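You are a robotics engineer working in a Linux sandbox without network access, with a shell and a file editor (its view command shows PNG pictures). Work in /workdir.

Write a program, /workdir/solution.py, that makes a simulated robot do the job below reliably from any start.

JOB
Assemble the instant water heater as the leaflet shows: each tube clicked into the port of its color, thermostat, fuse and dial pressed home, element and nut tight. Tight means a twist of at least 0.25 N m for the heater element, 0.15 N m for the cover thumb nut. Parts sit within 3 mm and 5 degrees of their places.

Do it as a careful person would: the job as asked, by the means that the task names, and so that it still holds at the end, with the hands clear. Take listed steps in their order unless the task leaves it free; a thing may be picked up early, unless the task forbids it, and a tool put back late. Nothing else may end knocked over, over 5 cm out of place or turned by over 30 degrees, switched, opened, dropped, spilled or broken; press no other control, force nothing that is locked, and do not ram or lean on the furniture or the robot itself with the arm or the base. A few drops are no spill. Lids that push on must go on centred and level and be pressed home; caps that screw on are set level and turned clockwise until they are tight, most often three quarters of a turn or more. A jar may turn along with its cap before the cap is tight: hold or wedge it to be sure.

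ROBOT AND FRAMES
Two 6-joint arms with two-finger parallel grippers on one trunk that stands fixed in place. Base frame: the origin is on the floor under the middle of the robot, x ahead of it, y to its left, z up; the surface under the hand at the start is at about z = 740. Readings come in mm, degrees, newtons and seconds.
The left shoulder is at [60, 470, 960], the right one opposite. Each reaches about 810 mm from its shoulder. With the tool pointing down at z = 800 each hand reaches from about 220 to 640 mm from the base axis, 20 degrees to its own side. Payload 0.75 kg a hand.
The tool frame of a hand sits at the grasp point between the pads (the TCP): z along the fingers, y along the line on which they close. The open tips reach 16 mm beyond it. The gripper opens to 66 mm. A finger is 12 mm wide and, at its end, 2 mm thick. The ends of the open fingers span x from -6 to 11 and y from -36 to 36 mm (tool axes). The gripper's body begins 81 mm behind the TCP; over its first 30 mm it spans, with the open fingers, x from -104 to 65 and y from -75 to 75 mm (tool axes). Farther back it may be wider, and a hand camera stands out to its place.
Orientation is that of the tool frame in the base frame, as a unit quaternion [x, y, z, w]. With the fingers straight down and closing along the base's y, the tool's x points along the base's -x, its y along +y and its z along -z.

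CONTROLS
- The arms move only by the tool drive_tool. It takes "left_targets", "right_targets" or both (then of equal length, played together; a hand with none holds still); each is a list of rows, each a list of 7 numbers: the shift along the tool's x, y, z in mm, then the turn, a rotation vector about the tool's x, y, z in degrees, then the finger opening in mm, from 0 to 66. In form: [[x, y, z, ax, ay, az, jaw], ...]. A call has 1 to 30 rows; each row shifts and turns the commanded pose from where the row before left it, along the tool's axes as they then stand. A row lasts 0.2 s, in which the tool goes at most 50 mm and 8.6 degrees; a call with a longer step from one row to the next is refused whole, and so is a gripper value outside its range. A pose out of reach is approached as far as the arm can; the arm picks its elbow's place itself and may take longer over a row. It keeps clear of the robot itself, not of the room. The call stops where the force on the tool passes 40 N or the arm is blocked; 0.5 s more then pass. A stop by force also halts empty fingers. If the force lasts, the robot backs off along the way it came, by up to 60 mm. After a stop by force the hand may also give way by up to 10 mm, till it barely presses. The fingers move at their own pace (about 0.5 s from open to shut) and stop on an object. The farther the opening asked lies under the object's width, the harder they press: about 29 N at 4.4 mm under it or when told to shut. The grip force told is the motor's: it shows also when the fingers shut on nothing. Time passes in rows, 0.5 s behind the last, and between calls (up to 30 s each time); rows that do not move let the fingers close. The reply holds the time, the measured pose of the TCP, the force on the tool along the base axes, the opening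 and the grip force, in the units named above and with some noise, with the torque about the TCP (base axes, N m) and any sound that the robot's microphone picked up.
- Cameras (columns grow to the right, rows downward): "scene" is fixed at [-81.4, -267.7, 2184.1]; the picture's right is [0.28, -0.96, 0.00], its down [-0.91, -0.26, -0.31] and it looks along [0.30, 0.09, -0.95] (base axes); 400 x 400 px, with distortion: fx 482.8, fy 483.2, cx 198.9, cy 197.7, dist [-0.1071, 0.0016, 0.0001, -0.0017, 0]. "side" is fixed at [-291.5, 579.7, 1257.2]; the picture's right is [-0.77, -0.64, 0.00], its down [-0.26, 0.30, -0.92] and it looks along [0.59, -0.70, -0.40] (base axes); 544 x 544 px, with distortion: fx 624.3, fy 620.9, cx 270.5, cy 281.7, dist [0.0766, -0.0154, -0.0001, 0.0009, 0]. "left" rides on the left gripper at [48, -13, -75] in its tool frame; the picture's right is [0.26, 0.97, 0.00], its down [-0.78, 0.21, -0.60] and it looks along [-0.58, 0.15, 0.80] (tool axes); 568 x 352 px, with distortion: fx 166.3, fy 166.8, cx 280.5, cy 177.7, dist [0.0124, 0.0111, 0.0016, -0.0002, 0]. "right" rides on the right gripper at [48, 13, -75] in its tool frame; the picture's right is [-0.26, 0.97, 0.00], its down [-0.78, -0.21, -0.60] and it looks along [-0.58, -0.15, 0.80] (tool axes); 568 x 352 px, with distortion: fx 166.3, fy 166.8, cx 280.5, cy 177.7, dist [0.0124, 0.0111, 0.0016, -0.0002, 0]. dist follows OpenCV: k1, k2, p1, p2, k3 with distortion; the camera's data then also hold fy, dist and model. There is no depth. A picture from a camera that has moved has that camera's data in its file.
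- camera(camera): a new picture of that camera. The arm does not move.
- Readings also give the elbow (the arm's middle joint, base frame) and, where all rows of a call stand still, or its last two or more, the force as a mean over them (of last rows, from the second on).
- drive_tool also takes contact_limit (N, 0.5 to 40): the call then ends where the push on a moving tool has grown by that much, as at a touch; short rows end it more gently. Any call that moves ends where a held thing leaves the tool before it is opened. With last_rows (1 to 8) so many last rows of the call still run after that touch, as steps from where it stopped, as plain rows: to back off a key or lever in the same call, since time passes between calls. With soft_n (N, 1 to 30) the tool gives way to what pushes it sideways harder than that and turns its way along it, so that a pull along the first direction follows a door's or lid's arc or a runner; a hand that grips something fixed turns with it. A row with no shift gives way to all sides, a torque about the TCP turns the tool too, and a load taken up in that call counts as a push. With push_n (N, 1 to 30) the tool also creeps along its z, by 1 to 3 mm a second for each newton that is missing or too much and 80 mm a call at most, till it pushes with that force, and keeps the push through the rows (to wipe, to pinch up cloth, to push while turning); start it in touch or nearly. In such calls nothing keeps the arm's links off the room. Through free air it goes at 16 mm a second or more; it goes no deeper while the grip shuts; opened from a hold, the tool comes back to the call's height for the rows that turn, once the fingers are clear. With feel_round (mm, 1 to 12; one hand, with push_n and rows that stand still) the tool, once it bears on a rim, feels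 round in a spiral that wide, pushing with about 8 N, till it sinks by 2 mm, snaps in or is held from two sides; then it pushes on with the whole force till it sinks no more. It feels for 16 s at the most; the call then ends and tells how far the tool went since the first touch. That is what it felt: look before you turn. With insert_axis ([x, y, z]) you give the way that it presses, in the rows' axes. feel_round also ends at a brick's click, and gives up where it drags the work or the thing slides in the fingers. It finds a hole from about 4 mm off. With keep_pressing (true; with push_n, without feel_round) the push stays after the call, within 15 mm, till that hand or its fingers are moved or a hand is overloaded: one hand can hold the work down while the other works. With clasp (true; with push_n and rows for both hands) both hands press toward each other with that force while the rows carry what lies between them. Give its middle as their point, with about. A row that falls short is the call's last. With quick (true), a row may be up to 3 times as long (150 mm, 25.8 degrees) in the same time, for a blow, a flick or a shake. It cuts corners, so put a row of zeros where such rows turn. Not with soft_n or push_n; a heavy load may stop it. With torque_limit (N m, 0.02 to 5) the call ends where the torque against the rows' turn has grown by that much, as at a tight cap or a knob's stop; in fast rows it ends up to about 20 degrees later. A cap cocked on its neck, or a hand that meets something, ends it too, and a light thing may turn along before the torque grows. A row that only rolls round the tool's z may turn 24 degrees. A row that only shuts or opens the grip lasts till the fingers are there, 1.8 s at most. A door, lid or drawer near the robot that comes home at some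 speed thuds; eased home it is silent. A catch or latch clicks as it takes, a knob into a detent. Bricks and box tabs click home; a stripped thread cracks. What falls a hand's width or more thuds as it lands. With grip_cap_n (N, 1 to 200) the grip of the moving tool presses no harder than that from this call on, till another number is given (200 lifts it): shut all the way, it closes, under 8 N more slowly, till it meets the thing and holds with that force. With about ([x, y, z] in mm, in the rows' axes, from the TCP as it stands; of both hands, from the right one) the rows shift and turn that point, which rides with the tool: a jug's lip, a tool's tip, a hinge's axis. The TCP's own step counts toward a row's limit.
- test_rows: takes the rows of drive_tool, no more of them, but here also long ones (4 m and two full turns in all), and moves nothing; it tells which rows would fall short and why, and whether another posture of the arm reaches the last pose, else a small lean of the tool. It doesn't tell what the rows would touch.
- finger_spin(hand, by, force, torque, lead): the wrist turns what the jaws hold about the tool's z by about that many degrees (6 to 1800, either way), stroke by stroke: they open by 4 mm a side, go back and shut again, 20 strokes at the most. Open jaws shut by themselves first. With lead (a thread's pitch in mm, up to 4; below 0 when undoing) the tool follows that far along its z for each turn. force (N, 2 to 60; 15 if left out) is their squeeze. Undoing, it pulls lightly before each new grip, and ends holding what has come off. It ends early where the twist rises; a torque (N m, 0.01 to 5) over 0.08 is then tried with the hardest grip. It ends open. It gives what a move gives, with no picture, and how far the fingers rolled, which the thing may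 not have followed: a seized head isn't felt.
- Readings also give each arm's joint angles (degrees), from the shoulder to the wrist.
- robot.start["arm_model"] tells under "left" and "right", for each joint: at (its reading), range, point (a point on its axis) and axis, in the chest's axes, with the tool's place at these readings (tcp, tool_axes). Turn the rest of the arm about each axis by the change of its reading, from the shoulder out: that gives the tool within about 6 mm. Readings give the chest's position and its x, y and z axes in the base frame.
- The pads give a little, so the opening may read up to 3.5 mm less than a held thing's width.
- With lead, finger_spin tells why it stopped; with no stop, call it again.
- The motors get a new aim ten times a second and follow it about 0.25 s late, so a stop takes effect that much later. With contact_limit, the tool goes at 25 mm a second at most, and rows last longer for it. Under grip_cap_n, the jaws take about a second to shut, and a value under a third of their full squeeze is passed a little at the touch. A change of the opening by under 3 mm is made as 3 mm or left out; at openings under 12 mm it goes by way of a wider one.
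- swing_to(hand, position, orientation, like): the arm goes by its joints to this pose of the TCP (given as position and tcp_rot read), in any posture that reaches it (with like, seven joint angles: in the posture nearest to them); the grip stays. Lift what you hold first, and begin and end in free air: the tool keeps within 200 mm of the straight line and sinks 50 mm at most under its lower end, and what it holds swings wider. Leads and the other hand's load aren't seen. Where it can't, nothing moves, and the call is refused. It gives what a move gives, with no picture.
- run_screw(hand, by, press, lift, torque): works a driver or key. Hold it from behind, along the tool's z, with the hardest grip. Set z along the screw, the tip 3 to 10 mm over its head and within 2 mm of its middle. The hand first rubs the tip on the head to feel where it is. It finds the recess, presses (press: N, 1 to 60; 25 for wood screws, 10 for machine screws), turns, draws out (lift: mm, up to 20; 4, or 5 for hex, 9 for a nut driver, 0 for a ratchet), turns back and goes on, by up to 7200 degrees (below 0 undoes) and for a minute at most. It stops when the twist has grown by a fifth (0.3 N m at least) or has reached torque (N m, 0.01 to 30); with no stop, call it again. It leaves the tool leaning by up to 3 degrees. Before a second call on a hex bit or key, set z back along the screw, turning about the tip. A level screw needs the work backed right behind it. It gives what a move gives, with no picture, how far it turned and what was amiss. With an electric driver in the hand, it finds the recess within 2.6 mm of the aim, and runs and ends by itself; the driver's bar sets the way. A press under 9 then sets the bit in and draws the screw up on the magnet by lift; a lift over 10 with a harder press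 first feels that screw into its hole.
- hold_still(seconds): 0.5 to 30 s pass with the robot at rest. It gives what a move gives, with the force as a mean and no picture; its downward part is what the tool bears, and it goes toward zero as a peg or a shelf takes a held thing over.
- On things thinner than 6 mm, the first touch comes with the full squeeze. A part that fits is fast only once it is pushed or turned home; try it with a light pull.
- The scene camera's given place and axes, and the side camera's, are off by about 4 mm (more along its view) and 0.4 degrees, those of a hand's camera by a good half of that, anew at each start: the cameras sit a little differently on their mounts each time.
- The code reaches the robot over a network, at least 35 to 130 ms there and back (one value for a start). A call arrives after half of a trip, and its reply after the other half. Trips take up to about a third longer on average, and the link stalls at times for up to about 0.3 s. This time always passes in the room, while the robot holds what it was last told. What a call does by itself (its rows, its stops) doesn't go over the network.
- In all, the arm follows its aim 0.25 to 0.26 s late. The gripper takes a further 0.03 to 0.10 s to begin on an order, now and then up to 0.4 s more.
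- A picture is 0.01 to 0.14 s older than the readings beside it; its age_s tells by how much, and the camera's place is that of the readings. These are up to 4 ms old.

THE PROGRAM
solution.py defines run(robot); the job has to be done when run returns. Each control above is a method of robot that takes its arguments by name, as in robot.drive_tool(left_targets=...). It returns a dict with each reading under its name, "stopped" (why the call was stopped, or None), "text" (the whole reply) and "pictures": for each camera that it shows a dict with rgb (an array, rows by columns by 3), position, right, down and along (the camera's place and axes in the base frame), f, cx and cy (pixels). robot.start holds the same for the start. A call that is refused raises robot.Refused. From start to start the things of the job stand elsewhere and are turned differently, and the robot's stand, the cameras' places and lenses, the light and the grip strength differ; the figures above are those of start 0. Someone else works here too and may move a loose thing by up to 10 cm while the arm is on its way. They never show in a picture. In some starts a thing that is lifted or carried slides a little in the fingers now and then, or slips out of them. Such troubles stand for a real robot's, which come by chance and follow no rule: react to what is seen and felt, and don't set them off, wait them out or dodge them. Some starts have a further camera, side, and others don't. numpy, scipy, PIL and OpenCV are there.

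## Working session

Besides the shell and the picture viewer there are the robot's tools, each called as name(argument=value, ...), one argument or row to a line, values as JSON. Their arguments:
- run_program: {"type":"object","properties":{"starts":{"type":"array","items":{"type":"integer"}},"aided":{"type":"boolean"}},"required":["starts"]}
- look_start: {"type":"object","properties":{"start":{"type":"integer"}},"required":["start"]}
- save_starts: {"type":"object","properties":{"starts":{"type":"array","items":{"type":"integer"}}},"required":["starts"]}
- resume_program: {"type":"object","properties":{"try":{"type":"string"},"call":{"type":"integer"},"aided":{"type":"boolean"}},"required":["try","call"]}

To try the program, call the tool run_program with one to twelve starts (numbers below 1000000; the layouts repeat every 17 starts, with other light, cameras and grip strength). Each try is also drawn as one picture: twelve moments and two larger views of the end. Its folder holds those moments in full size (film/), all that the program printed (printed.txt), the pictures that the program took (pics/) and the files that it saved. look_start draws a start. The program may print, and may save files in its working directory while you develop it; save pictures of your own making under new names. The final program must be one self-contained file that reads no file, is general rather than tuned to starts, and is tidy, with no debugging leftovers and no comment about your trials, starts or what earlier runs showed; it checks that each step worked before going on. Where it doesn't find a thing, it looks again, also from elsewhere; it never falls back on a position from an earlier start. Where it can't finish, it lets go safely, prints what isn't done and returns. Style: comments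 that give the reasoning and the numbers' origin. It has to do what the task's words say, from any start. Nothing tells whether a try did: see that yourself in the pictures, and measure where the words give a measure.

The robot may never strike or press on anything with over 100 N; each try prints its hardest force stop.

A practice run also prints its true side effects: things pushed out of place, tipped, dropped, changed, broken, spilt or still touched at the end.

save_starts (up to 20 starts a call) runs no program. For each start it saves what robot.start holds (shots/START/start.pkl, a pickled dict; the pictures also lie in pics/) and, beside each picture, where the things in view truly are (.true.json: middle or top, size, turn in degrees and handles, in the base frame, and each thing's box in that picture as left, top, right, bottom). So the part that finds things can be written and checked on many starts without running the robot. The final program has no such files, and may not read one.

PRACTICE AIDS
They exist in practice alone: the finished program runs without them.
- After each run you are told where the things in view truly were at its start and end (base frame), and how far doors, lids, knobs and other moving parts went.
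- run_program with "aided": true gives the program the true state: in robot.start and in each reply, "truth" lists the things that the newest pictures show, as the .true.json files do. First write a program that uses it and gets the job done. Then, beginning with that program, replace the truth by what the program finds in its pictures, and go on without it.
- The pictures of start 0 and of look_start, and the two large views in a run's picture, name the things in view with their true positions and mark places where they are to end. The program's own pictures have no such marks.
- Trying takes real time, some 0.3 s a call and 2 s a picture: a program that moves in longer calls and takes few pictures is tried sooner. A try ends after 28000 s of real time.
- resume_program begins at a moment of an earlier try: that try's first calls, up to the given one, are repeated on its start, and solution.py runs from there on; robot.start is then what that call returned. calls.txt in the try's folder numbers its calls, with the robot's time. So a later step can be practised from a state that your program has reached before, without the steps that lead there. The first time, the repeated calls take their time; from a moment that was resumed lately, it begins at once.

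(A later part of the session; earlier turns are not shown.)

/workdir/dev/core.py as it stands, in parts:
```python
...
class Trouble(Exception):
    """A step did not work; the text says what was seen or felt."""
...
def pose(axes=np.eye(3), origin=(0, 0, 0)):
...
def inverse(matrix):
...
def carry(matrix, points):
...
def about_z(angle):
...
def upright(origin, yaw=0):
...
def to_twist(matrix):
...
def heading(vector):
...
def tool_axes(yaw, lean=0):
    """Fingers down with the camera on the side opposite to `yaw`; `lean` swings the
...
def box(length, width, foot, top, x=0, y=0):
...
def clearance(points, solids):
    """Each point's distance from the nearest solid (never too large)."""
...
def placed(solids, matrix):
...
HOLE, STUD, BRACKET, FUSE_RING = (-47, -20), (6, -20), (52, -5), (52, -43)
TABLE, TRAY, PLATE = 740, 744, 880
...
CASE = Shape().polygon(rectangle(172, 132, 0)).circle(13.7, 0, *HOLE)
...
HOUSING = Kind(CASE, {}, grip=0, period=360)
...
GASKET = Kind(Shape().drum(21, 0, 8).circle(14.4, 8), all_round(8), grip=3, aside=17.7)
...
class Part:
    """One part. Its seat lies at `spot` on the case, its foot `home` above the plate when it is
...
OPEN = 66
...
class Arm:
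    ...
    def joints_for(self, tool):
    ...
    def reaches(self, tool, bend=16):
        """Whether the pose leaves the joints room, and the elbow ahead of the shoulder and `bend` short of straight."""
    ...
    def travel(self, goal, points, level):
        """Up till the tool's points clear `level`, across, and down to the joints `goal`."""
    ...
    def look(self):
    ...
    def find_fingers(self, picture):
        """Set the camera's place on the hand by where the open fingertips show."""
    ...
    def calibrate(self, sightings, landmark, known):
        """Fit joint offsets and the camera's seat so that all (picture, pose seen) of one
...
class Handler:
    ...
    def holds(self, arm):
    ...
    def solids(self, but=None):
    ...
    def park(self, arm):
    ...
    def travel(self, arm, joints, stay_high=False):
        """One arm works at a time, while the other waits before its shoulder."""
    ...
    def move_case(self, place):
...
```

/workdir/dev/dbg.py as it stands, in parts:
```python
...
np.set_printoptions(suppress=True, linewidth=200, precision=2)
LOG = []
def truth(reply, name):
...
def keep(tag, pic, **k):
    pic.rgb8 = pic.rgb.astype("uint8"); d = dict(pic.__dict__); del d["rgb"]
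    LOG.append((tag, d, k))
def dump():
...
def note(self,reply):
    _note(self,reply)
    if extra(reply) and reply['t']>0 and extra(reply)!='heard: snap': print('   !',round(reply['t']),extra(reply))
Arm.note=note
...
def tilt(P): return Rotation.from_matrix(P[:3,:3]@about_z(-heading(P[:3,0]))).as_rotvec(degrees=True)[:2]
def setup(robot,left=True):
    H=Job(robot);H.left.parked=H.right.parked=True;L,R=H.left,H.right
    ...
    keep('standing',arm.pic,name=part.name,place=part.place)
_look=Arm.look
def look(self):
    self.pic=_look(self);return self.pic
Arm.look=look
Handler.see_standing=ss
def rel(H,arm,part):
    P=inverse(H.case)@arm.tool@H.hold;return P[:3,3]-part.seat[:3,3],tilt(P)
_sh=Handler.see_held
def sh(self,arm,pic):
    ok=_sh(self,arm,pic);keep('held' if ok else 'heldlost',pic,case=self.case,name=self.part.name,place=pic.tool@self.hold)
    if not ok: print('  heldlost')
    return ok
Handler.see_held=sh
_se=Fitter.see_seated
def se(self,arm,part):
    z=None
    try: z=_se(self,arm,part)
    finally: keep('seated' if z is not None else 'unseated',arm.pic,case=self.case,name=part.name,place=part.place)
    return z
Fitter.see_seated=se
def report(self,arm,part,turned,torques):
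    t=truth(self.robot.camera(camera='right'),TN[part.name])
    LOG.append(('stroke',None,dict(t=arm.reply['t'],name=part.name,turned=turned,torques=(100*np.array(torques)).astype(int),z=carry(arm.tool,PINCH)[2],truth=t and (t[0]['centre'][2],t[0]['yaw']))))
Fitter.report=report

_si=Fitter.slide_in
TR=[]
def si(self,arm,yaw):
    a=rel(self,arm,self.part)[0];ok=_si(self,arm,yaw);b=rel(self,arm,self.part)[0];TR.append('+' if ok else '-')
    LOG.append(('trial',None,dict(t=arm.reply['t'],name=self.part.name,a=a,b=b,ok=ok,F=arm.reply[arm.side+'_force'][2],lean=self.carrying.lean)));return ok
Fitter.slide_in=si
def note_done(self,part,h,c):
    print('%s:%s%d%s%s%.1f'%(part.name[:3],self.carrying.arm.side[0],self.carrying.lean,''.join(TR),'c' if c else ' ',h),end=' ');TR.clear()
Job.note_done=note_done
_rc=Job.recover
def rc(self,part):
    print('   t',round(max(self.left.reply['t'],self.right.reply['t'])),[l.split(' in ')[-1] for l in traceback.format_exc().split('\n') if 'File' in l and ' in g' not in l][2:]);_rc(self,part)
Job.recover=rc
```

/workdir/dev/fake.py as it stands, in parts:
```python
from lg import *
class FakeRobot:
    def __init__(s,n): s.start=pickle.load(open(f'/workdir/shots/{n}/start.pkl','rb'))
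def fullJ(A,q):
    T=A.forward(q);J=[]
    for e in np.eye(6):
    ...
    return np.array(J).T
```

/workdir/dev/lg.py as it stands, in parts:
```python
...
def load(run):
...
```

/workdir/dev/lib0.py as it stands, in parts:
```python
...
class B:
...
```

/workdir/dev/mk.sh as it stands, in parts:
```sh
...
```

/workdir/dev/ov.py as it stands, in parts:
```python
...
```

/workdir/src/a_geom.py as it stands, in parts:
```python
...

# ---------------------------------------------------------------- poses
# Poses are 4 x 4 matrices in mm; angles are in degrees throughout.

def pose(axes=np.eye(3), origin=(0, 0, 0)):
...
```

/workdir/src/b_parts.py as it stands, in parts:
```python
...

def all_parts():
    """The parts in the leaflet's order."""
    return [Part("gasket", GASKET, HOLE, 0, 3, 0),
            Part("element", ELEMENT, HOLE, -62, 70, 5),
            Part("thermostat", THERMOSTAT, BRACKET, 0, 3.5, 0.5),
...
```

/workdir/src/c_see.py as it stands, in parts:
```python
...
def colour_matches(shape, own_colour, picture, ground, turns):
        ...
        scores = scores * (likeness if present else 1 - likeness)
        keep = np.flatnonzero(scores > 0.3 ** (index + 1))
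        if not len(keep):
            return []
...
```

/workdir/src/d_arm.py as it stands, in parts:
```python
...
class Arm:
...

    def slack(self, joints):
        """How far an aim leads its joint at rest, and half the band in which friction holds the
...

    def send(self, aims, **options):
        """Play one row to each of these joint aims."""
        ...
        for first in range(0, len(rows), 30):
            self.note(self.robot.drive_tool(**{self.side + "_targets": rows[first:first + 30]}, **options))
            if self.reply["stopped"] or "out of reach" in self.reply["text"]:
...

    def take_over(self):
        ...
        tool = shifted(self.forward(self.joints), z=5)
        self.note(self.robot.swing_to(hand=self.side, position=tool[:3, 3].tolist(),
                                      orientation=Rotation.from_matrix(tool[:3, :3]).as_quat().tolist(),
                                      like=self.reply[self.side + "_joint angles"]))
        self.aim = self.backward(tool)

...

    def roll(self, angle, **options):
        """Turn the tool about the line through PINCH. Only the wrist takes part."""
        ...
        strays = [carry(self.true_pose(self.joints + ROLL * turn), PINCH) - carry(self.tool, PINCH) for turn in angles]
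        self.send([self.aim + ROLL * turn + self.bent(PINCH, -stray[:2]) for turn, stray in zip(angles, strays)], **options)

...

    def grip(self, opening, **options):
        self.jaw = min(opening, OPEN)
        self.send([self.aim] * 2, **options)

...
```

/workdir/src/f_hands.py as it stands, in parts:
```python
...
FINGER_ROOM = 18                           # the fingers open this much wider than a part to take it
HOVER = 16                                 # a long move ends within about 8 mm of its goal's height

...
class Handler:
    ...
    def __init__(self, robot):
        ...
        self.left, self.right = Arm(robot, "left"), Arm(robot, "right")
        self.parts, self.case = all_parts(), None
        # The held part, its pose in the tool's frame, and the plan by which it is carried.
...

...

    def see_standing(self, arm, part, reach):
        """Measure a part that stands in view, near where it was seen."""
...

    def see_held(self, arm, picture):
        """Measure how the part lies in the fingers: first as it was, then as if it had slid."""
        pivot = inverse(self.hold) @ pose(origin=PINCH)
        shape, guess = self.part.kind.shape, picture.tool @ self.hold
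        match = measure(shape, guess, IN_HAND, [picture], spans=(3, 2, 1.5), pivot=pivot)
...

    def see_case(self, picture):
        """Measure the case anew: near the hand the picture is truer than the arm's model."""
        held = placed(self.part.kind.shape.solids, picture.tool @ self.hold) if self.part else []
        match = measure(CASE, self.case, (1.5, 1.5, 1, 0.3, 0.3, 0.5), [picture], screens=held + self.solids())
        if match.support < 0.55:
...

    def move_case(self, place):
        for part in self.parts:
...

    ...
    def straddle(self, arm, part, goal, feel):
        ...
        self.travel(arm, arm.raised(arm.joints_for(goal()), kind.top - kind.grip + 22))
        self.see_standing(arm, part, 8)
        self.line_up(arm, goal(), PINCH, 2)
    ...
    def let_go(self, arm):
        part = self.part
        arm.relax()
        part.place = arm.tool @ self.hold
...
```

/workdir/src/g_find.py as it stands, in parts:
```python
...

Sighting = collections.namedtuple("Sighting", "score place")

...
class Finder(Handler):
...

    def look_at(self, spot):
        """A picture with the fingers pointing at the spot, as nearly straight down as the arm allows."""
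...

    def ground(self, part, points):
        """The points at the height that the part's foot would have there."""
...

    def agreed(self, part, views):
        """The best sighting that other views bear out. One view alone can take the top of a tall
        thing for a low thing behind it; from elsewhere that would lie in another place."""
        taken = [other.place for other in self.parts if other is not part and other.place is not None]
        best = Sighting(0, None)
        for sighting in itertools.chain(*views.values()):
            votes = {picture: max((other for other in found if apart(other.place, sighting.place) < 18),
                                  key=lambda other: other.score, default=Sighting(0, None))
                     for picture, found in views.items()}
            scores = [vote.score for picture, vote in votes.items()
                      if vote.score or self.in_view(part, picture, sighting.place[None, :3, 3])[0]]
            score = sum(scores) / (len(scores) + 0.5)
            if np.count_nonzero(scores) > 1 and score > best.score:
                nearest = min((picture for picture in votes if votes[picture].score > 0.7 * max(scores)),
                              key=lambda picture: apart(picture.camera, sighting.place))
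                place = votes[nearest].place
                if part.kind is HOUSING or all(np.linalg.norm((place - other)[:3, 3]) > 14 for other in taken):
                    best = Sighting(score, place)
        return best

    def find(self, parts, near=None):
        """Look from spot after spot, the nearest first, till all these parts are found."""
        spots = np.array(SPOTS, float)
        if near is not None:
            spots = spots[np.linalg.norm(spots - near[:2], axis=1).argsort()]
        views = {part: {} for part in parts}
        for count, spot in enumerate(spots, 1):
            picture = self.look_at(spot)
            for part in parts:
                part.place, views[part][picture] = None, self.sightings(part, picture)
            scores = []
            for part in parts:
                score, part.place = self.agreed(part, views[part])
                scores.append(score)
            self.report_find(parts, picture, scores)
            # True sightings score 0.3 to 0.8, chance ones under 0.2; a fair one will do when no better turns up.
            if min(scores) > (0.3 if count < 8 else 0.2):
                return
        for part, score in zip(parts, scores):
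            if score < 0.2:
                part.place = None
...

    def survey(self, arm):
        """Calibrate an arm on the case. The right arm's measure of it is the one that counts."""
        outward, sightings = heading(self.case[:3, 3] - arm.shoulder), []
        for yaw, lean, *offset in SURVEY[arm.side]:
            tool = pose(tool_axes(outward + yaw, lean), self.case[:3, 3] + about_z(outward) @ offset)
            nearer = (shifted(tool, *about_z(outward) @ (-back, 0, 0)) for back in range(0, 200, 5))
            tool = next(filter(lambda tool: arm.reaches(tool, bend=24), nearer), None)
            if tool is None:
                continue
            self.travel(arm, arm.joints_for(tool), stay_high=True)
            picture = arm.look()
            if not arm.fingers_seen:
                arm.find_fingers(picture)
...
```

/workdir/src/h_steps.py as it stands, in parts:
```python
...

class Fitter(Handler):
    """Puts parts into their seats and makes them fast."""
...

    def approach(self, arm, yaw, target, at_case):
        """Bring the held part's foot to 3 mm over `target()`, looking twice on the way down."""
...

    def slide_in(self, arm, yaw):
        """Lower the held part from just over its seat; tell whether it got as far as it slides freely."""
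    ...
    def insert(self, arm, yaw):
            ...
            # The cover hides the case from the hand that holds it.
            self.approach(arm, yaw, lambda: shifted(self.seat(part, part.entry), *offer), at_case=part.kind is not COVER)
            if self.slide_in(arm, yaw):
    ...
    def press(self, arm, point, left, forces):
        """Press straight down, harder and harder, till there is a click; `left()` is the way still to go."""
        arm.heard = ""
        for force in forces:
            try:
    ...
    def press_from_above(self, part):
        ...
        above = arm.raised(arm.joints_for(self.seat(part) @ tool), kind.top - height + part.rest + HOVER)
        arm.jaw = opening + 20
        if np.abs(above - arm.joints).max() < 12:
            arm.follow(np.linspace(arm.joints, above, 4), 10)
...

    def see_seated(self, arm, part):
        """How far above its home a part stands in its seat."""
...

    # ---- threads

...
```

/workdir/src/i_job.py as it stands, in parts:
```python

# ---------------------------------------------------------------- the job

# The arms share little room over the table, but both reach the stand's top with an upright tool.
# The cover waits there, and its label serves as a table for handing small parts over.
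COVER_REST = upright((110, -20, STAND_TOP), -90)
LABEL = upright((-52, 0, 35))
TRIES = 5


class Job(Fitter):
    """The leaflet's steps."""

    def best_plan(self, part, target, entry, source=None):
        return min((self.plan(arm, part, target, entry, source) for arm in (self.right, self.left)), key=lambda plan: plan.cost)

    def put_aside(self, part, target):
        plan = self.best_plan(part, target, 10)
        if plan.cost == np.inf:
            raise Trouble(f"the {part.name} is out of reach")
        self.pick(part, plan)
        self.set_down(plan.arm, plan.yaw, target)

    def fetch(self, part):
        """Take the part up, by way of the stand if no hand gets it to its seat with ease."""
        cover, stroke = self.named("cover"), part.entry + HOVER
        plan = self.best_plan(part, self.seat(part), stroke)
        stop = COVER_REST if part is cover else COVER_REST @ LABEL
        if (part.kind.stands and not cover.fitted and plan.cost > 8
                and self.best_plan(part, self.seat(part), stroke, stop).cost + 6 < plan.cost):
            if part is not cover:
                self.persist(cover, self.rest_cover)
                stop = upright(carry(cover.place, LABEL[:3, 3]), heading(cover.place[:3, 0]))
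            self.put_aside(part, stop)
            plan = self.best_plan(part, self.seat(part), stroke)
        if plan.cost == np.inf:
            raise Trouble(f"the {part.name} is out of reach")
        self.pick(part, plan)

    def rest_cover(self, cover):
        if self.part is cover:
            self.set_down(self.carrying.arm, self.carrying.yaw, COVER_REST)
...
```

View /workdir/v/a.png

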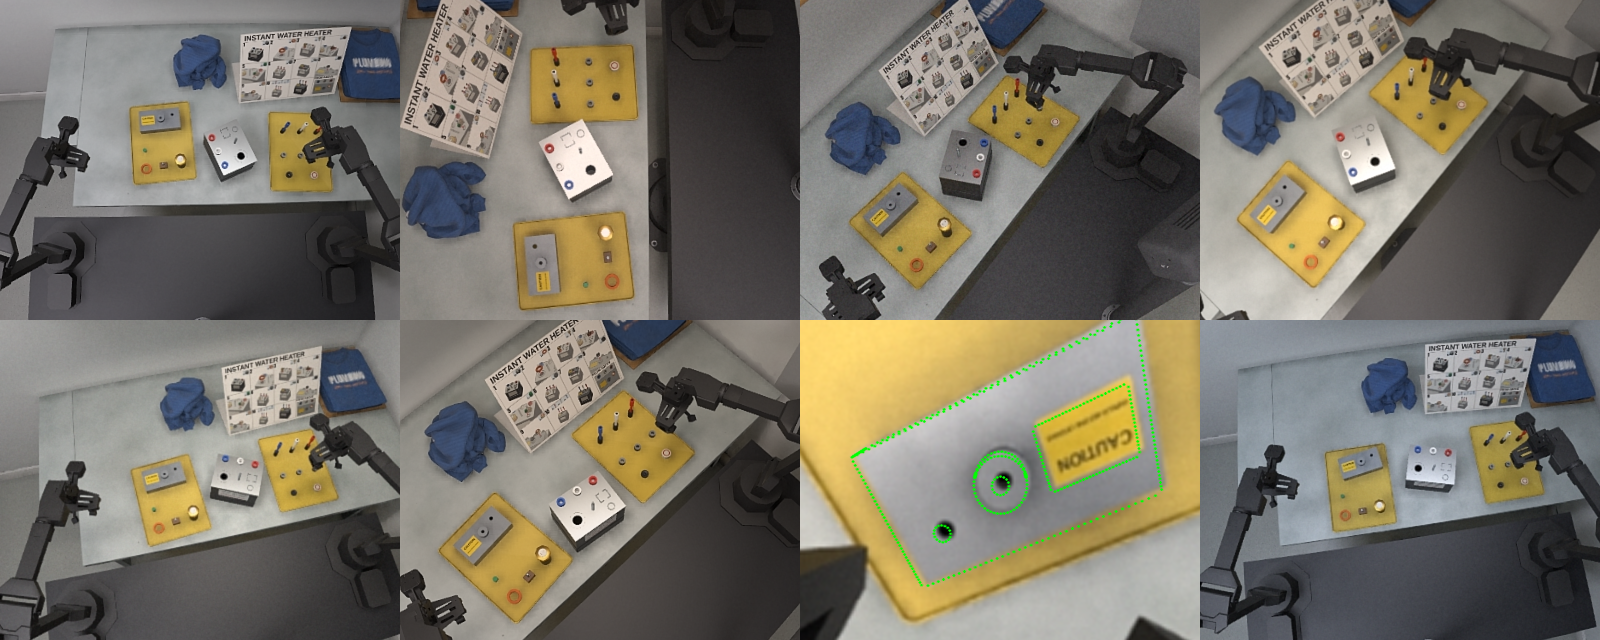

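```bash
cd /workdir; python3 - <<'E'
def sub(f,a,b,n=1):
    s=open(f).read();assert a in s,(f,a);open(f,'w').write(s.replace(a,b) if n==0 else s.replace(a,b,n))
f='src/c_see.py'
sub(f,'''        keep = np.flatnonzero(scores > 0.3 ** (index + 1))
''','''        keep = np.argsort(-scores)[:min(np.sum(scores > 0.1 ** (index + 1)), 400 if index else len(scores))]
''')
f='src/g_find.py';s=open(f).read()
a=s.index('    def agreed');b=s.index('    def survey(self')
s=s[:a]+'''    def agreed(self, part, views):
        """The sightings that other views bear out. One view alone can take the top of a tall
        thing for a low thing behind it; from elsewhere that would lie in another place."""
        for sighting in itertools.chain(*views.values()):
            votes = {picture: max((other for other in found if apart(other.place, sighting.place) < 15),
                                  key=lambda other: other.score, default=Sighting(0, None))
                     for picture, found in views.items()}
            scores = [vote.score for picture, vote in votes.items()
                      if vote.score or self.in_view(part, picture, sighting.place[None, :3, 3])[0]]
            if np.count_nonzero(scores) > 1:
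                nearest = min((picture for picture in votes if votes[picture].score > 0.8 * max(scores)),
                              key=lambda picture: apart(picture.camera, sighting.place))
                yield Sighting(sum(scores) / (len(scores) + 0.5), votes[nearest].place)

    def allot(self, views, least):
        """Give each part the best sighting that scores `least` and lies in no other part."""
        claims = [(sighting, part) for part in views for sighting in self.agreed(part, views[part])]
        for (score, place), part in sorted(claims, key=lambda claim: -claim[0].score):
            middle = place[None, :3, 3] + [0, 0, part.kind.top - 4]
            if score > least and part.place is None and clearance(middle, [box(1, 1, 0, 1), *self.solids()])[0] > 3:
                part.place, part.score = place, score

    def find(self, parts, near=None):
        """Look from spot after spot, the nearest first, till all these parts are found."""
        spots = np.array(SPOTS, float)
        if near is not None:
            spots = spots[np.linalg.norm(spots - near[:2], axis=1).argsort()]
        views = {part: {} for part in parts}
        for count, spot in enumerate(spots, 1):
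            picture = self.look_at(spot)
            for part in parts:
                part.place = None
            for part in parts:
                views[part][picture] = self.sightings(part, picture)
            # True sightings mostly score over 0.45 and chance ones under 0.35. A fair one has
            # to do once eight views, which take in both trays, have shown nothing better.
            if count >= 8 or near is not None:
                self.allot(views, 0.45 if count < 8 else 0.33)
            self.report_find(parts, picture)
            missing = [part.name for part in parts if part.place is None]
            if not missing:
                return
        raise Trouble(f"the {' and the '.join(missing)} cannot be found")

    def overviews(self):
        """Pictures of the whole table: the fixed camera's, then the hands' from spot after spot."""
        self.park(self.left)
        self.park(self.right)
        picture = Picture(self.robot.camera(camera="scene")["pictures"]["scene"])
        picture.spot, picture.reach = np.mean(SPOTS, 0), 500
        yield picture
        for spot in sorted(np.array(SPOTS, float), key=lambda spot: abs(spot[1] - picture.spot[1])):
            yield self.look_at(spot)

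    def find_case(self):
        """Find the case by its red and blue ports, and make sure of it from close by."""
        case = Part("case", HOUSING, (0, 0), 0, 0, 0)
        for overview in self.overviews():
            for score, place in sorted(self.sightings(case, overview), key=lambda sighting: -sighting.score)[:1]:
                picture = self.view_case(self.right, place, *SURVEY["right"][0]) if score > 0.25 else None
                match = picture and self.measure_case(picture, place, ROUGHLY)
                if match and match.support > 0.55:
                    return self.move_case(upright((*match.place[:2, 3], PLATE), heading(match.place[:3, 0])))
        raise Trouble("the case cannot be found")

    def view_case(self, arm, case, yaw, lean, *offset):
        """A picture from one of the survey's poses, drawn in as far as the arm needs; None if it is out of reach."""
        outward = heading(case[:3, 3] - arm.shoulder)
        for back in range(0, 200, 5):
            tool = pose(tool_axes(outward + yaw, lean), case[:3, 3] + about_z(outward) @ np.subtract(offset, (back, 0, 0)))
            if arm.reaches(tool, bend=24):
                return self.look_from(arm, tool)

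    def measure_case(self, picture, guess, search):
        sigma, starts, spans = search
        return measure_widely(CASE, guess, sigma, [picture], starts, spans=spans, screens=self.solids())

'''+'''    def survey(self, arm):
        """Calibrate an arm on the case. The right arm's measure of it is the one that counts."""
        sightings = []
        for view in SURVEY[arm.side]:
            picture = self.view_case(arm, self.case, *view)
            match = picture and self.measure_case(picture, self.case, NEARLY if sightings else ROUGHLY)
            if match and match.support > 0.5:
                sightings.append((picture, match.place))
                self.case = arm.calibrate(sightings, self.case, known=arm is self.left)
        if len(sightings) < 3 or not arm.fingers_seen:
            raise Trouble(f"the {arm.side} hand's camera could not be calibrated")
'''
a=s.index('    def look_at');b=s.index('    def ground')
s=s[:a]+'''    def look_from(self, arm, tool):
        if not self.holds(arm):
            arm.jaw = OPEN
        self.travel(arm, arm.joints_for(tool), stay_high=True)
        picture = arm.look()
        if not arm.fingers_seen:
            arm.find_fingers(picture)
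        if self.holds(arm):
            picture.screens += placed(self.part.kind.shape.solids, picture.tool @ self.hold)
        return picture

    def look_at(self, spot):
        """A picture with the fingers pointing at the spot, as nearly straight down as the arm allows."""
        arm = self.right if spot[1] < 75 else self.left
        for lean in (0, 8, -8, 16, -16, 24, -24, 32, -32, 40):
            axes = tool_axes(heading(spot - arm.shoulder[:2]), lean)
            tool = pose(axes, (*spot, TRAY) + axes[:, 2] * (VIEW_HEIGHT - TRAY) / axes[2, 2])
            if arm.reaches(tool, bend=24):
                break
        picture = self.look_from(arm, tool)
        picture.spot, picture.reach = spot, VIEW_REACH
        return picture

'''+s[b:]
s=s.replace('''Sighting = collections''','''# Searches for the case (sigma, starts, spans): before an arm is calibrated, and while it is.
ROUGHLY = ((20, 20, 10, 5, 5, 8), grid(36, 12), (10, 8, 6, 4, 3, 2, 1.5))
NEARLY = ((10, 10, 5, 3, 3, 3), grid(6, 6), (6, 4, 3, 2, 1.5))

Sighting = collections''')
open(f,'w').write(s)
E
dev/mk.sh exp3; cd dev; cat > fd2.py <<'E'
from ov import *
import collections,time
for n in (2,4,6,9,10,13,14):
    H=Finder(FakeRobot(n));P=[];c=Part('case',HOUSING,(0,0),0,0,0);t0=time.time()
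    for _,j,t,p,k0 in overs([n]):
        if t=='over': p.spot,p.reach=carry(p.tool,[0,0,p.tool[2,3]-TRAY])[:2],210;P.append(p)
        else: p.spot,p.reach=np.mean(SPOTS,0),500;out=' '.join('%.2f/%.0f'%(s.score,apart(s.place,k0['case'])) for s in sorted(H.sightings(c,p),key=lambda s:-s.score)[:3])+' |'
    H.case=k0['case']
    H.allot({part:{p:H.sightings(part,p) for p in P} for part in H.parts},0.25)
    for part,Q in zip(H.parts,k0['places']):
        if part.place is None: out+=f' {part.name[:3]} --';continue
        d=min(apart(part.place,Q) for q,Q in zip(H.parts,k0['places']) if q.kind is part.kind and q.colour==part.colour)
        out+=f' {part.name[:3]} {part.score:.2f}/{d:.0f}'
    print(n,out,round(time.time()-t0))
for n in (0,1,3,5,7,8,11,12,15,16):
    H=Finder(FakeRobot(n))
    for sp in np.array(SPOTS,float):
        arm=H.right if sp[1]<75 else H.left
        for lean in (0, 8, -8, 16, -16, 24, -24, 32, -32, 40):
            axes = tool_axes(heading(sp - arm.shoulder[:2]), lean)
            tool = pose(axes, (*sp, TRAY) + axes[:, 2] * (VIEW_HEIGHT - TRAY) / axes[2, 2])
            if arm.reaches(tool, bend=24): break
        if n==0: print(sp,lean,arm.joints_for(tool).round(),end=';')
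    print(n,H.right.shoulder,end='')
E
python3 fd2.py
```

```text
2 0.55/16 0.42/16 0.40/16 | gas 0.75/3 ele 0.56/1 the 0.70/2 fus 0.76/4 col 0.55/1 col 0.50/1 col -- cov 0.68/3 thu 0.52/4 dia 0.59/2 blu 0.44/2 whi 0.49/2 red 0.33/2 11
4 0.51/12 0.26/311 0.26/239 | gas 0.77/4 ele 0.58/2 the 0.68/4 fus 0.76/3 col 0.67/1 col 0.58/1 col 0.55/4 cov 0.70/5 thu 0.70/2 dia 0.41/2 blu 0.53/1 whi 0.53/1 red 0.51/2 13
6 0.74/5 0.56/5 0.51/6 | gas 0.76/3 ele 0.49/2 the 0.70/3 fus 0.81/3 col 0.65/1 col 0.55/2 col 0.47/2 cov 0.58/1 thu 0.31/373 dia 0.62/2 blu 0.50/1 whi 0.58/2 red 0.48/4 11
9 0.60/9 0.42/9 0.41/9 | gas 0.74/1 ele 0.51/1 the 0.70/1 fus 0.76/2 col 0.60/1 col 0.57/3 col 0.56/3 cov 0.71/1 thu 0.26/366 dia 0.53/4 blu 0.47/3 whi 0.53/3 red 0.47/4 12
10 0.62/10 0.52/10 0.44/10 | gas 0.73/2 ele 0.59/1 the 0.63/1 fus 0.70/1 col 0.54/2 col 0.52/1 col 0.26/311 cov 0.64/2 thu 0.49/1 dia 0.63/1 blu 0.41/1 whi 0.49/5 red 0.39/3 11
13 0.70/16 0.60/16 0.47/16 | gas 0.75/3 ele 0.60/1 the 0.60/2 fus 0.78/2 col 0.63/2 col 0.57/2 col -- cov 0.67/3 thu 0.72/1 dia 0.57/1 blu 0.55/2 whi 0.51/4 red 0.42/4 12
14 0.61/11 0.51/12 0.40/12 | gas 0.75/0 ele 0.58/0 the 0.61/2 fus 0.74/1 col 0.59/2 col 0.55/0 col 0.51/0 cov 0.64/2 thu 0.44/1 dia 0.64/0 blu 0.47/1 whi 0.54/1 red 0.45/2 13
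[ 330. -450.] -8 [  4.  -3. 106.   0.  85.   0.];[ 480. -450.] 0 [ 3. 13. 85. -0. 82.  0.];[ 480. -300.] 0 [22. 19. 76. -0. 85.  0.];[ 330. -300.] 0 [ 32.  -6. 109.   0.  78.   0.];[330. 150.] 0 [-50.  12.  86.   0.  82.   0.];[480. 150.] 0 [-37.  38.  45.  -0.  97.   0.];[480. 300.] 0 [-22.  19.  76.   0.  85.  -0.];[330. 300.] 0 [-32.  -6. 109.  -0.  78.   0.];[330.   0.] 8 [60. 24. 68.  0. 80. -0.];[480.   0.] 16 [48. 30. 59.  0. 74. -0.];[ 480. -150.] 0 [37. 38. 45.  0. 97. -0.];[ 330. -150.] 0 [50. 12. 86. -0. 82. -0.];[ 330. -600.] -8 [-26.   2. 100.   0.  86.   0.];[ 170. -150.] 0 [ 71.  -3. 105.  -0.  78.   0.];[170.   0.] 0 [77. 25. 66. -0. 89. -0.];[170. 150.] 0 [-71.  -3. 105.   0.  78.  -0.];0 [  60.  -470.   959.9]1 [  60.1 -470.   960. ]3 [  59.9 -470.   960.1]5 [  60.  -469.9  959.8]7 [  59.8 -470.1  960. ]8 [  59.9 -470.   959.8]11 [  60.  -469.9  960.2]12 [  60.1 -470.   960. ]15 [  60.  -469.9  960.1]16 [  60.  -470.   960.1]
```

```bash
cd /workdir/dev; python3 - <<'E'
from vw import *
import glob
for r in sorted(glob.glob('/workdir/runs/02[34]_*')):
    r=r.split('/')[-1]
    for i,(t,p,k) in enumerate(load(r)):
        if t in('seated','unseated') and k['name']=='gasket':
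            seat=k['case']@upright((*HOLE,0));o=''
            for sg in ((2,2,.01,0,0,0),(2,2,2,4,4,0)):
                m=measure_widely(GASKET.shape,seat,sg,[p],grid(3,3));o+=' | %.2f %s'%(m.support,to_twist(inverse(seat)@m.place)[:5].round(1))
            print(r,i,t,o)
E
```

```text
023_start0 182 seated  | 0.83 [-0.9 -0.4  0.  -0.  -0. ] | 0.83 [-0.8 -0.6  0.1 -1.1 -0.6]
023_start3 192 unseated  | 0.31 [ 2.2 -3.2  0.  -0.  -0. ] | 0.52 [ 2.7 -1.2 -1.3 -1.4 -2.7]
023_start3 287 seated  | 0.80 [-0.4 -0.7  0.   0.   0. ] | 0.87 [-0.2 -0.7  0.2  0.   0.7]
024_start10 238 seated  | 0.62 [ 0.2  0.3 -0.  -0.   0. ] | 0.65 [-0.1  0.2 -0.1 -1.3  1.6]
024_start13 84 seated  | 0.85 [ 1.2  0.8 -0.   0.   0. ] | 0.87 [ 1.1  0.9 -0.5 -0.1  1.2]
024_start2 166 seated  | 0.70 [ 0.  -1.1  0.   0.  -0. ] | 0.71 [ 0.1 -1.   0.3  1.2 -0.8]
024_start4 81 unseated  | 0.77 [ 3.7 -0.3  0.   0.  -0. ] | 0.92 [ 3.7 -0.8  1.3 -1.2 -3.1]
024_start4 129 seated  | 0.80 [-0.3  0.5  0.   0.   0. ] | 0.81 [-0.3  0.4  0.4  0.1  0.8]
024_start6 155 seated  | 0.73 [-0.6 -0.2  0.   0.   0. ] | 0.75 [-0.9  0.4  0.5  2.7  0.9]
```

```bash
cd /workdir; python3 - <<'E'
def sub(f,a,b,n=1):
    s=open(f).read();assert a in s,(f,a);open(f,'w').write(s.replace(a,b) if n==0 else s.replace(a,b,n))
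def between(f,a,b,new):
    s=open(f).read();i=s.index(a);j=s.index(b,i) if b else len(s);open(f,'w').write(s[:i]+new+s[j:])
sub('src/a_geom.py','''

# ---------------------------------------------------------------- poses''','''

class GivenUp(Exception):
    """A step failed every time it was tried."""


# ---------------------------------------------------------------- poses''')
f='src/d_arm.py'
sub(f,'''    def slack(self''','''    def call(self, control, **arguments):
        try:
            self.note(control(**arguments))
        except self.robot.Refused as refusal:
            raise Stopped(f"a move was refused ({refusal})") from refusal

    def slack(self''')
sub(f,'self.note(self.robot.drive_tool(**{self.side + "_targets": rows[first:first + 30]}, **options))','self.call(self.robot.drive_tool, **{self.side + "_targets": rows[first:first + 30]})')
sub(f,'def send(self, aims, **options)','def send(self, aims)')
sub(f,'def roll(self, angle, **options)','def roll(self, angle)');sub(f,'zip(angles, strays)], **options)','zip(angles, strays)])')
sub(f,'def grip(self, opening, **options)','def grip(self, opening)');sub(f,'[self.aim] * 2, **options)','[self.aim] * 2)')
between(f,'        self.note(self.robot.swing_to','        self.aim = self.backward(tool)','''        self.call(self.robot.swing_to, hand=self.side, position=tool[:3, 3].tolist(),
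                  orientation=Rotation.from_matrix(tool[:3, :3]).as_quat().tolist(), like=self.reply[self.side + "_joint angles"])
''')
f='src/f_hands.py'
sub(f,'self.parts, self.case = all_parts(), None','self.parts, self.case, self.case_lost = all_parts(), None, False')
sub(f,'''HOVER = 16 ''','''EMPTY = 2                                  # shut fingers that read less hold nothing
HOVER = 16 ''')
between(f,'    def see_standing','    def see_held','''    def in_the_way(self, picture, but=None):
        """The solids of all parts but one, with the held part where it is in this picture."""
        held = placed(self.part.kind.shape.solids, picture.tool @ self.hold) if self.part else []
        return held + self.solids(but)

    def see_standing(self, picture, part, reach):
        """Measure a part that stands in view, near where it was seen."""
        # Only a thing as large as the cover shows its distance better than the arm's model tells it.
        sigma = np.add(ON_TABLE, (0, 0, 3 if part.kind is COVER else 0, 0, 0, 0))
        match = measure_widely(part.kind.shape, part.place, sigma, [picture], grid(reach, 4), screens=self.in_the_way(picture, part))
        if match.support < 0.55:
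            part.lose()
            raise Trouble(f"the {part.name} is not where it was seen")
        part.place = match.place

''')
sub(f,'''        pivot = inverse(self.hold) @ pose(origin=PINCH)
''','''        if arm.opening < EMPTY:
            raise Trouble(f"the {self.part.name} has left the fingers")
        pivot = inverse(self.hold) @ pose(origin=PINCH)
''')
between(f,'        held = placed(self.part.kind.shape.solids, picture.tool @ self.hold) if self.part else []\n        match','    def move_case','''        screens = self.in_the_way(picture)
        match = measure(CASE, self.case, (1.5, 1.5, 1, 0.3, 0.3, 0.5), [picture], screens=screens)
        if match.support < 0.6:
            match = measure_widely(CASE, self.case, (6, 6, 2, 0.5, 0.5, 2), [picture], grid(8, 4), screens=screens)
        self.case_lost = match.support < 0.5
        if self.case_lost:
            raise Trouble("the case is not where it was seen")
        self.move_case(match.place)

''')
sub(f,'self.see_standing(arm, part,','self.see_standing(arm.look(), part,',0)
f='src/b_parts.py'
sub(f,'''False


def all_parts''','''False

    def lose(self):
        if self.place is not None:
            self.place, self.last_seen, self.fitted = None, self.place[:3, 3], False


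def all_parts''')
f='src/g_find.py'
sub(f,'''            picture = self.look_at(spot)
            for part in parts:
                part.place = None
''','''            picture = self.look_at(spot)
            for part in parts:
                part.lose()
''')
sub(f,'''                    return self.move_case''','''                    self.case_lost = False
                    return self.move_case''')
f='src/h_steps.py'
sub(f,'class Fitter(Handler)','class Fitter(Finder)')
between(f,'    def approach','    def slide_in','''    def approach(self, arm, yaw, target, see_base):
        """Bring the held part's foot to 3 mm over `target()`, looking twice on the way down at
        the part and, with `see_base`, at what it goes onto."""
        if np.linalg.norm(self.foot(arm) - target()[:3, 3]) > 25:
            self.travel(arm, arm.raised(arm.joints_for(self.held_goal(target(), yaw)), HOVER))
        for gap, within in ((6, 2), (3, 0.6)):
            picture = arm.look()
            self.see_held(arm, picture)
            if see_base:
                see_base(picture)
            goal = self.held_goal(target(), yaw)
            self.line_up(arm, goal, self.hold[:3, 3], within)
            self.lower(arm, goal, self.hold[:3, 3], gap, 2)

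    def set_down(self, target, see_base=None):
        part, arm = self.part, self.carrying.arm
        self.approach(arm, self.carrying.yaw, lambda: shifted(target(), z=4), see_base)
        self.touch_down(arm, lambda: self.foot(arm)[2] - target()[2, 3])
        level = target()[2, 3]
        self.let_go(arm)
        part.place = upright((*part.place[:2, 3], level), heading(part.place[:3, 0]))

''')
sub(f,'''            self.approach(arm, yaw, lambda: shifted(self.seat(part, part.entry), *offer), at_case=part.kind is not COVER)''','''            self.approach(arm, yaw, lambda: shifted(self.seat(part, part.entry), *offer), None if part.kind is COVER else self.see_case)''')
between(f,'    def see_seated','    # ---- threads','''    def seen_in_seat(self, picture, part):
        """Whether the picture shows the part in its seat, home or still resting on it."""
        kind, seat = part.kind, self.seat(part)
        guess = seat if kind.keyed else upright(seat[:3, 3], heading(part.place[:3, 0]))
        starts = [(0, 0, z, 0, 0, turn) for z in {0, part.rest} for turn in ((0, -15, 15) if kind is ELEMENT else (0,))]
        # A gasket that misses lies beside its seat; the other parts can only stand too high.
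        sigma = (2, 2, 0.3, 0.3, 0.3, 8) if kind is GASKET else (0.3, 0.3, 5, 0.3, 0.3, 8)
        match = measure_widely(kind.shape, guess, sigma, [picture], starts, screens=self.solids(part) + placed(CASE.solids, self.case))
        offset = (inverse(seat) @ match.place)[:3, 3]
        part.fitted = match.support > 0.5 and np.hypot(*offset[:2]) < 2 and -3 < offset[2] < part.rest + 3
        if part.fitted:
            part.place = match.place
        return part.fitted

    def see_seated(self, arm, part):
        """Make sure that a part is in its seat: from where the hand is, else from farther back."""
        for view in (None, *SURVEY[arm.side][:2]):
            picture = self.view_case(arm, self.case, *view) if view else arm.look()
            if picture:
                self.see_case(picture)
                if self.seen_in_seat(picture, part):
                    return
        raise Trouble(f"the {part.name} is not seen in its seat")

''')
sub(f,'''        if np.abs(above - arm.joints).max() < 12:''','''        if np.abs(above - arm.joints).max() < 12 and not arm.parked:''')
open('src/i_job.py','w').write('''

# ---------------------------------------------------------------- the job

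# The arms share little room over the table, but both reach the stand's top with an upright tool.
# The cover waits there, and its label serves as a table for handing small parts over.
COVER_REST = upright((110, -20, STAND_TOP), -90)
LABEL = upright((-52, 0, 35))
TRIES = 6


class Job(Fitter):
    """The leaflet's steps."""

    def best_plan(self, part, target, entry, source=None):
        return min((self.plan(arm, part, target, entry, source) for arm in (self.right, self.left)), key=lambda plan: plan.cost)

    def take(self, part, target, entry):
        """Pick the part up, unless it is held already, in the way that suits `target`."""
        if self.part is None:
            plan = self.best_plan(part, target, entry)
            if plan.cost == np.inf:
                raise Trouble(f"the {part.name} is out of reach")
            self.pick(part, plan)

    def rest_cover(self, cover):
        if self.part is cover or apart(cover.place, COVER_REST) > 30:
            self.take(cover, COVER_REST, 10)
            self.set_down(lambda: COVER_REST)

    def hand_over(self, part):
        cover = self.named("cover")
        self.take(part, cover.place @ LABEL, 10)
        self.set_down(lambda: cover.place @ LABEL, lambda picture: self.see_standing(picture, cover, 8))

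    def fetch(self, part):
        """Take the part up, by way of the stand if no hand gets it to its seat with ease."""
        cover, stroke = self.named("cover"), part.entry + HOVER
        if self.part is None and part.kind.ledge is not None and part.kind is not COLLET and not cover.fitted:
            direct = self.best_plan(part, self.seat(part), stroke).cost
            stop = COVER_REST if part is cover else COVER_REST @ LABEL
            if direct > 8 and self.best_plan(part, self.seat(part), stroke, stop).cost + 6 < direct:
                self.persist(cover, self.rest_cover)
                if part is not cover:
                    self.persist(part, self.hand_over)
        self.take(part, self.seat(part), stroke)

    def install(self, part):
        """One step of the leaflet, from wherever an earlier attempt left off."""
        kind, clicked = part.kind, False
        if not part.fitted:
            self.fetch(part)
            arm = self.carrying.arm
            clicked = self.insert(arm, self.carrying.yaw)
            self.let_go(arm)
            if not clicked:
                self.see_seated(arm, part)
        if kind.twist:
            arm = self.screw(part)
        elif kind.face and not clicked:
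            arm, clicked = self.press_from_above(part)
        if clicked:
            part.place, part.fitted = self.seat(part), True
        elif kind.twist or kind.face:
            self.see_seated(arm, part)
        # A click is proof enough; else the picture, which is good to a millimetre, has to show the part down.
        height = (inverse(self.seat(part)) @ part.place)[2, 3]
        if height > (1.5 if kind.clicks else 2.5):
            raise Trouble(f"the {part.name} stands {height:.1f} mm high")
        self.note_done(part, height, clicked)

    def draw_back(self):
        """Get the hands clear after a trouble. What is still held stays held."""
        for arm in (self.right, self.left):
            if arm.parked:
                continue
            if not self.holds(arm):
                arm.grip(max(arm.opening + 11, 20))
            arm.take_over()
            if self.holds(arm) and arm.opening < EMPTY:
                self.part.place = arm.tool @ self.hold
                self.part.lose()
                self.part = None
            arm.slide(np.clip(self.part.entry + 10 - self.above_home(arm), 25, 90) if self.holds(arm) else 30)

    def recover(self, part, thorough):
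        """Look anew for what may have moved: the part at hand or, if that did not help, all loose parts."""
        self.draw_back()
        if self.case_lost:
            self.find_case()
        loose = [other for other in self.parts if not other.fitted and other is not self.part]
        if part in loose:
            part.lose()
        if thorough and loose:
            self.find(loose)
        for other in loose:
            if other.place is None:
                self.find([other], other.last_seen)

    def persist(self, part, step):
        """Do a step, beginning anew as often as need be."""
        for attempt in range(TRIES):
            try:
                if attempt:
                    self.recover(part, thorough=attempt == 3)
                return step(part)
            except Trouble as trouble:
                print(f"Trouble: {trouble}.")
                self.note_trouble()
        raise GivenUp

    def get_ready(self, _):
        for arm in (self.right, self.left):
            arm.take_over()
        self.find_case()
        self.survey(self.right)
        self.survey(self.left)
        self.find(self.parts)

    def assemble(self):
        def farthest_first(parts):
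            return sorted(parts, key=lambda part: -np.linalg.norm(self.seat(part)[:3, 3] - self.right.shoulder))

        self.persist(None, self.get_ready)
        # Within a step of the leaflet the far ports come first, so the hand needn't reach past a tube.
        self.parts = [part for _, alike in itertools.groupby(self.parts, lambda part: part.kind) for part in farthest_first(alike)]
        for part in self.parts:
            self.persist(part, self.install)
            self.done.append(part)

    def leave(self):
        """Put back what is still held, and take both hands away."""
        for step in (self.put_back, self.draw_back, lambda: self.park(self.right), lambda: self.park(self.left)):
            try:
                step()
            except Trouble as trouble:
                print(f"Trouble: {trouble}.")
            self.part = None

    def put_back(self):
        self.draw_back()
        if self.part:
            origin = self.part.place
            self.set_down(lambda: origin)


def run(robot):
    job = Job(robot)
    try:
        job.assemble()
    except GivenUp:
        print("Not done:", ", ".join(part.name for part in job.parts if part not in job.done))
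    job.leave()
''')
sub('src/f_hands.py','all_parts(), None, False','all_parts(), None, False\n        self.done = []')
E
python3 - <<'E'
s=open('/workdir/dev/dbg.py').read()
a=s.index('def survey(');b=s.index("TN={")
s=s[:a]+s[b:s.index('def setup(')]+'''
_look=Arm.look
def look(self):
    self.pic=_look(self);return self.pic
Arm.look=look
_ss=Handler.see_standing
def ss(self,pic,part,reach):
    pl=part.place
    try: _ss(self,pic,part,reach)
    except Trouble as e:
        keep('lost',pic,name=part.name,place=pl);raise
    keep('standing',pic,name=part.name,place=part.place)
Handler.see_standing=ss
def rel(H,arm,part):
    P=inverse(H.case)@arm.tool@H.hold;return P[:3,3]-part.seat[:3,3],tilt(P)
_sh=Handler.see_held
def sh(self,arm,pic):
    ok=_sh(self,arm,pic);keep('held' if ok else 'heldlost',pic,case=self.case,name=self.part.name,place=pic.tool@self.hold)
    if not ok: TR.append('?')
    return ok
Handler.see_held=sh
_sc=Handler.see_case
def sc(self,pic):
    try: _sc(self,pic)
    except Trouble:
        keep('caselost',pic,case=self.case);raise
Handler.see_case=sc
_se=Fitter.seen_in_seat
def se(self,pic,part):
    ok=_se(self,pic,part);keep('seated' if ok else 'unseated',pic,case=self.case,name=part.name,place=part.place)
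    if not ok: TR.append('u')
    return ok
Fitter.seen_in_seat=se
def report(self,arm,part,turned,torques):
    LOG.append(('stroke',None,dict(t=arm.reply['t'],name=part.name,turned=turned,torques=(100*np.array(torques)).astype(int),z=carry(arm.tool,PINCH)[2])))
Fitter.report=report
def report_find(self,parts,pic):
    keep('find',pic,case=self.case,found={p.name:(p.place,p.score) for p in parts if p.place is not None},sought=[p.name for p in parts])
Finder.report_find=report_find
_si=Fitter.slide_in
TR=[]
def si(self,arm,yaw):
    a=rel(self,arm,self.part)[0];ok=_si(self,arm,yaw);b=rel(self,arm,self.part)[0];TR.append('+' if ok else '-')
    LOG.append(('trial',None,dict(t=arm.reply['t'],name=self.part.name,a=a,b=b,ok=ok,F=arm.reply[arm.side+'_force'][2],lean=self.carrying.lean)));return ok
Fitter.slide_in=si
def note_done(self,part,h,c):
    tr=''.join(TR);say('%s:%s%d%s%s'%(part.name[:3],self.carrying.arm.side[0],self.carrying.lean,tr,'c' if c else '%.1f'%h));TR.clear()
    LOG.append(('done',None,dict(t=now(self),name=part.name)))
Job.note_done=note_done
def now(H): return round(max(H.left.reply['t'],H.right.reply['t']))
def note_trouble(self):
    say('   t',now(self),''.join(TR),[l.split(' in ')[-1] for l in traceback.format_exc().split('\\n') if 'File' in l and ' in g' not in l][1:]);TR.clear()
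Job.note_trouble=note_trouble
_run=run
def run(robot):
    try: main(robot)
    except Exception:
        say(''.join(l[-60:]+';' for l in traceback.format_exc().split('\\n') if 'File' in l and ' in g' not in l).replace('  File "solution.py", line',''),traceback.format_exc().split('\\n')[-2][:150])
    dump();open('say.txt','w').write('\\n'.join(SAID))
'''
s=s.replace("print('   !',","say('   !',").replace("LOG = []","LOG = [];SAID=[]\ndef say(*a): SAID.append(' '.join(map(str,a)))\nprint=say")
open('/workdir/dev/dbg.py','w').write(s)
open('/workdir/dev/full.py','w').write('\ndef main(robot): _run(robot)\n')
E
cat > dev/say.sh <<'E'
#!/bin/bash
for d in /workdir/runs/$1_start*; do echo "$(basename $d): $(cut -c1-${2:-150} $d/say.txt | sed 's/(the readings are.*//;s/the commanded pose.*//;s/; the comm.*//' | tr '\n' ' ' | tr -s ' ')"; done
E
chmod +x dev/say.sh; dev/mk.sh full; python3 -m pyflakes solution.py 2>/dev/null | head; grep -n "parked" src/*.py
```

```text
src/d_arm.py:60:        self.jaw, self.heard, self.parked, self.fingers_seen = OPEN, "", False, False
src/f_hands.py:110:        if not arm.parked:
src/f_hands.py:113:            arm.parked = True
src/f_hands.py:118:        arm.parked = False
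src/h_steps.py:108:        if np.abs(above - arm.joints).max() < 12 and not arm.parked:
src/i_job.py:75:            if arm.parked:
```

```bash
cd /workdir; cat > dev/ed.py <<'E'
def sub(f,a,b,n=1):
    f='/workdir/src/'+f if '/' not in f else f
    s=open(f).read();assert a in s,(f,a);open(f,'w').write(s.replace(a,b) if n==0 else s.replace(a,b,n))
def between(f,a,b,new):
    f='/workdir/src/'+f if '/' not in f else f
    s=open(f).read();i=s.index(a);j=s.index(b,i) if b else len(s);open(f,'w').write(s[:i]+new+s[j:])
E
cd dev; python3 - <<'E'
from ed import *
sub('/workdir/dev/dbg.py','del d["rgb"]','del d["rgb"];d.pop("tinted",0)')
f='h_steps.py'
sub(f,'''        arm.heard = ""
        for force''','''        for force''')
sub(f,'''        part = self.part
        for offer''','''        part, arm.heard = self.part, ""
        for offer''')
sub(f,'arm.jaw = opening + 20','arm.jaw, arm.heard = opening + 20, ""')
f='i_job.py'
between(f,'    def install','    def draw_back','''    def install(self, part):
        """One step of the leaflet, from wherever an earlier attempt left off."""
        kind, clicked = part.kind, False
        if not part.fitted:
            self.fetch(part)
            arm = self.carrying.arm
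            part.fitted = clicked = self.insert(arm, self.carrying.yaw)
            self.let_go(arm)
            if not clicked:
                self.see_seated(arm, part)
        if kind.twist:
            self.see_seated(self.screw(part), part)
        # A part that should click gets a second pressing if it stays silent.
        for _ in range(kind.clicks + 1 if kind.face else 0):
            if not clicked:
                arm, clicked = self.press_from_above(part)
                if not clicked:
                    self.see_seated(arm, part)
        if clicked:
            part.place = self.seat(part)
        # A click is proof enough; else the picture, which is good to a millimetre, has to show the part down.
        height = (inverse(self.seat(part)) @ part.place)[2, 3]
        if height > 2.5:
            part.fitted = bool(kind.twist)
            raise Trouble(f"the {part.name} stands {height:.1f} mm high")
        self.note_done(part, height, clicked)

''')
sub(f,'''        if part in loose:
            part.lose()
''','')
sub(f,'def recover(self, part, thorough)','def recover(self, thorough)')
sub(f,'"""Look anew for what may have moved: the part at hand or, if that did not help, all loose parts."""','"""Look anew for what is lost or, if that did not help, for all loose parts."""')
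sub(f,'self.recover(part, thorough=attempt == 3)','self.recover(thorough=attempt == 4)')
sub(f,'TRIES = 6','TRIES = 8')
sub(f,'''        if thorough and loose:
            self.find(loose)
''','''        if self.case is None or not self.ready:
            return
        if thorough and loose:
            self.find(loose)
''')
sub(f,'if self.case is None or not self.ready:','if not self.ready:')
sub(f,'        self.find(self.parts)\n','        self.find(self.parts)\n        self.ready = True\n')
sub('f_hands.py','self.done = []','self.done, self.ready = [], False')
E
cd ..; dev/mk.sh full
```

```text
(no output)
```

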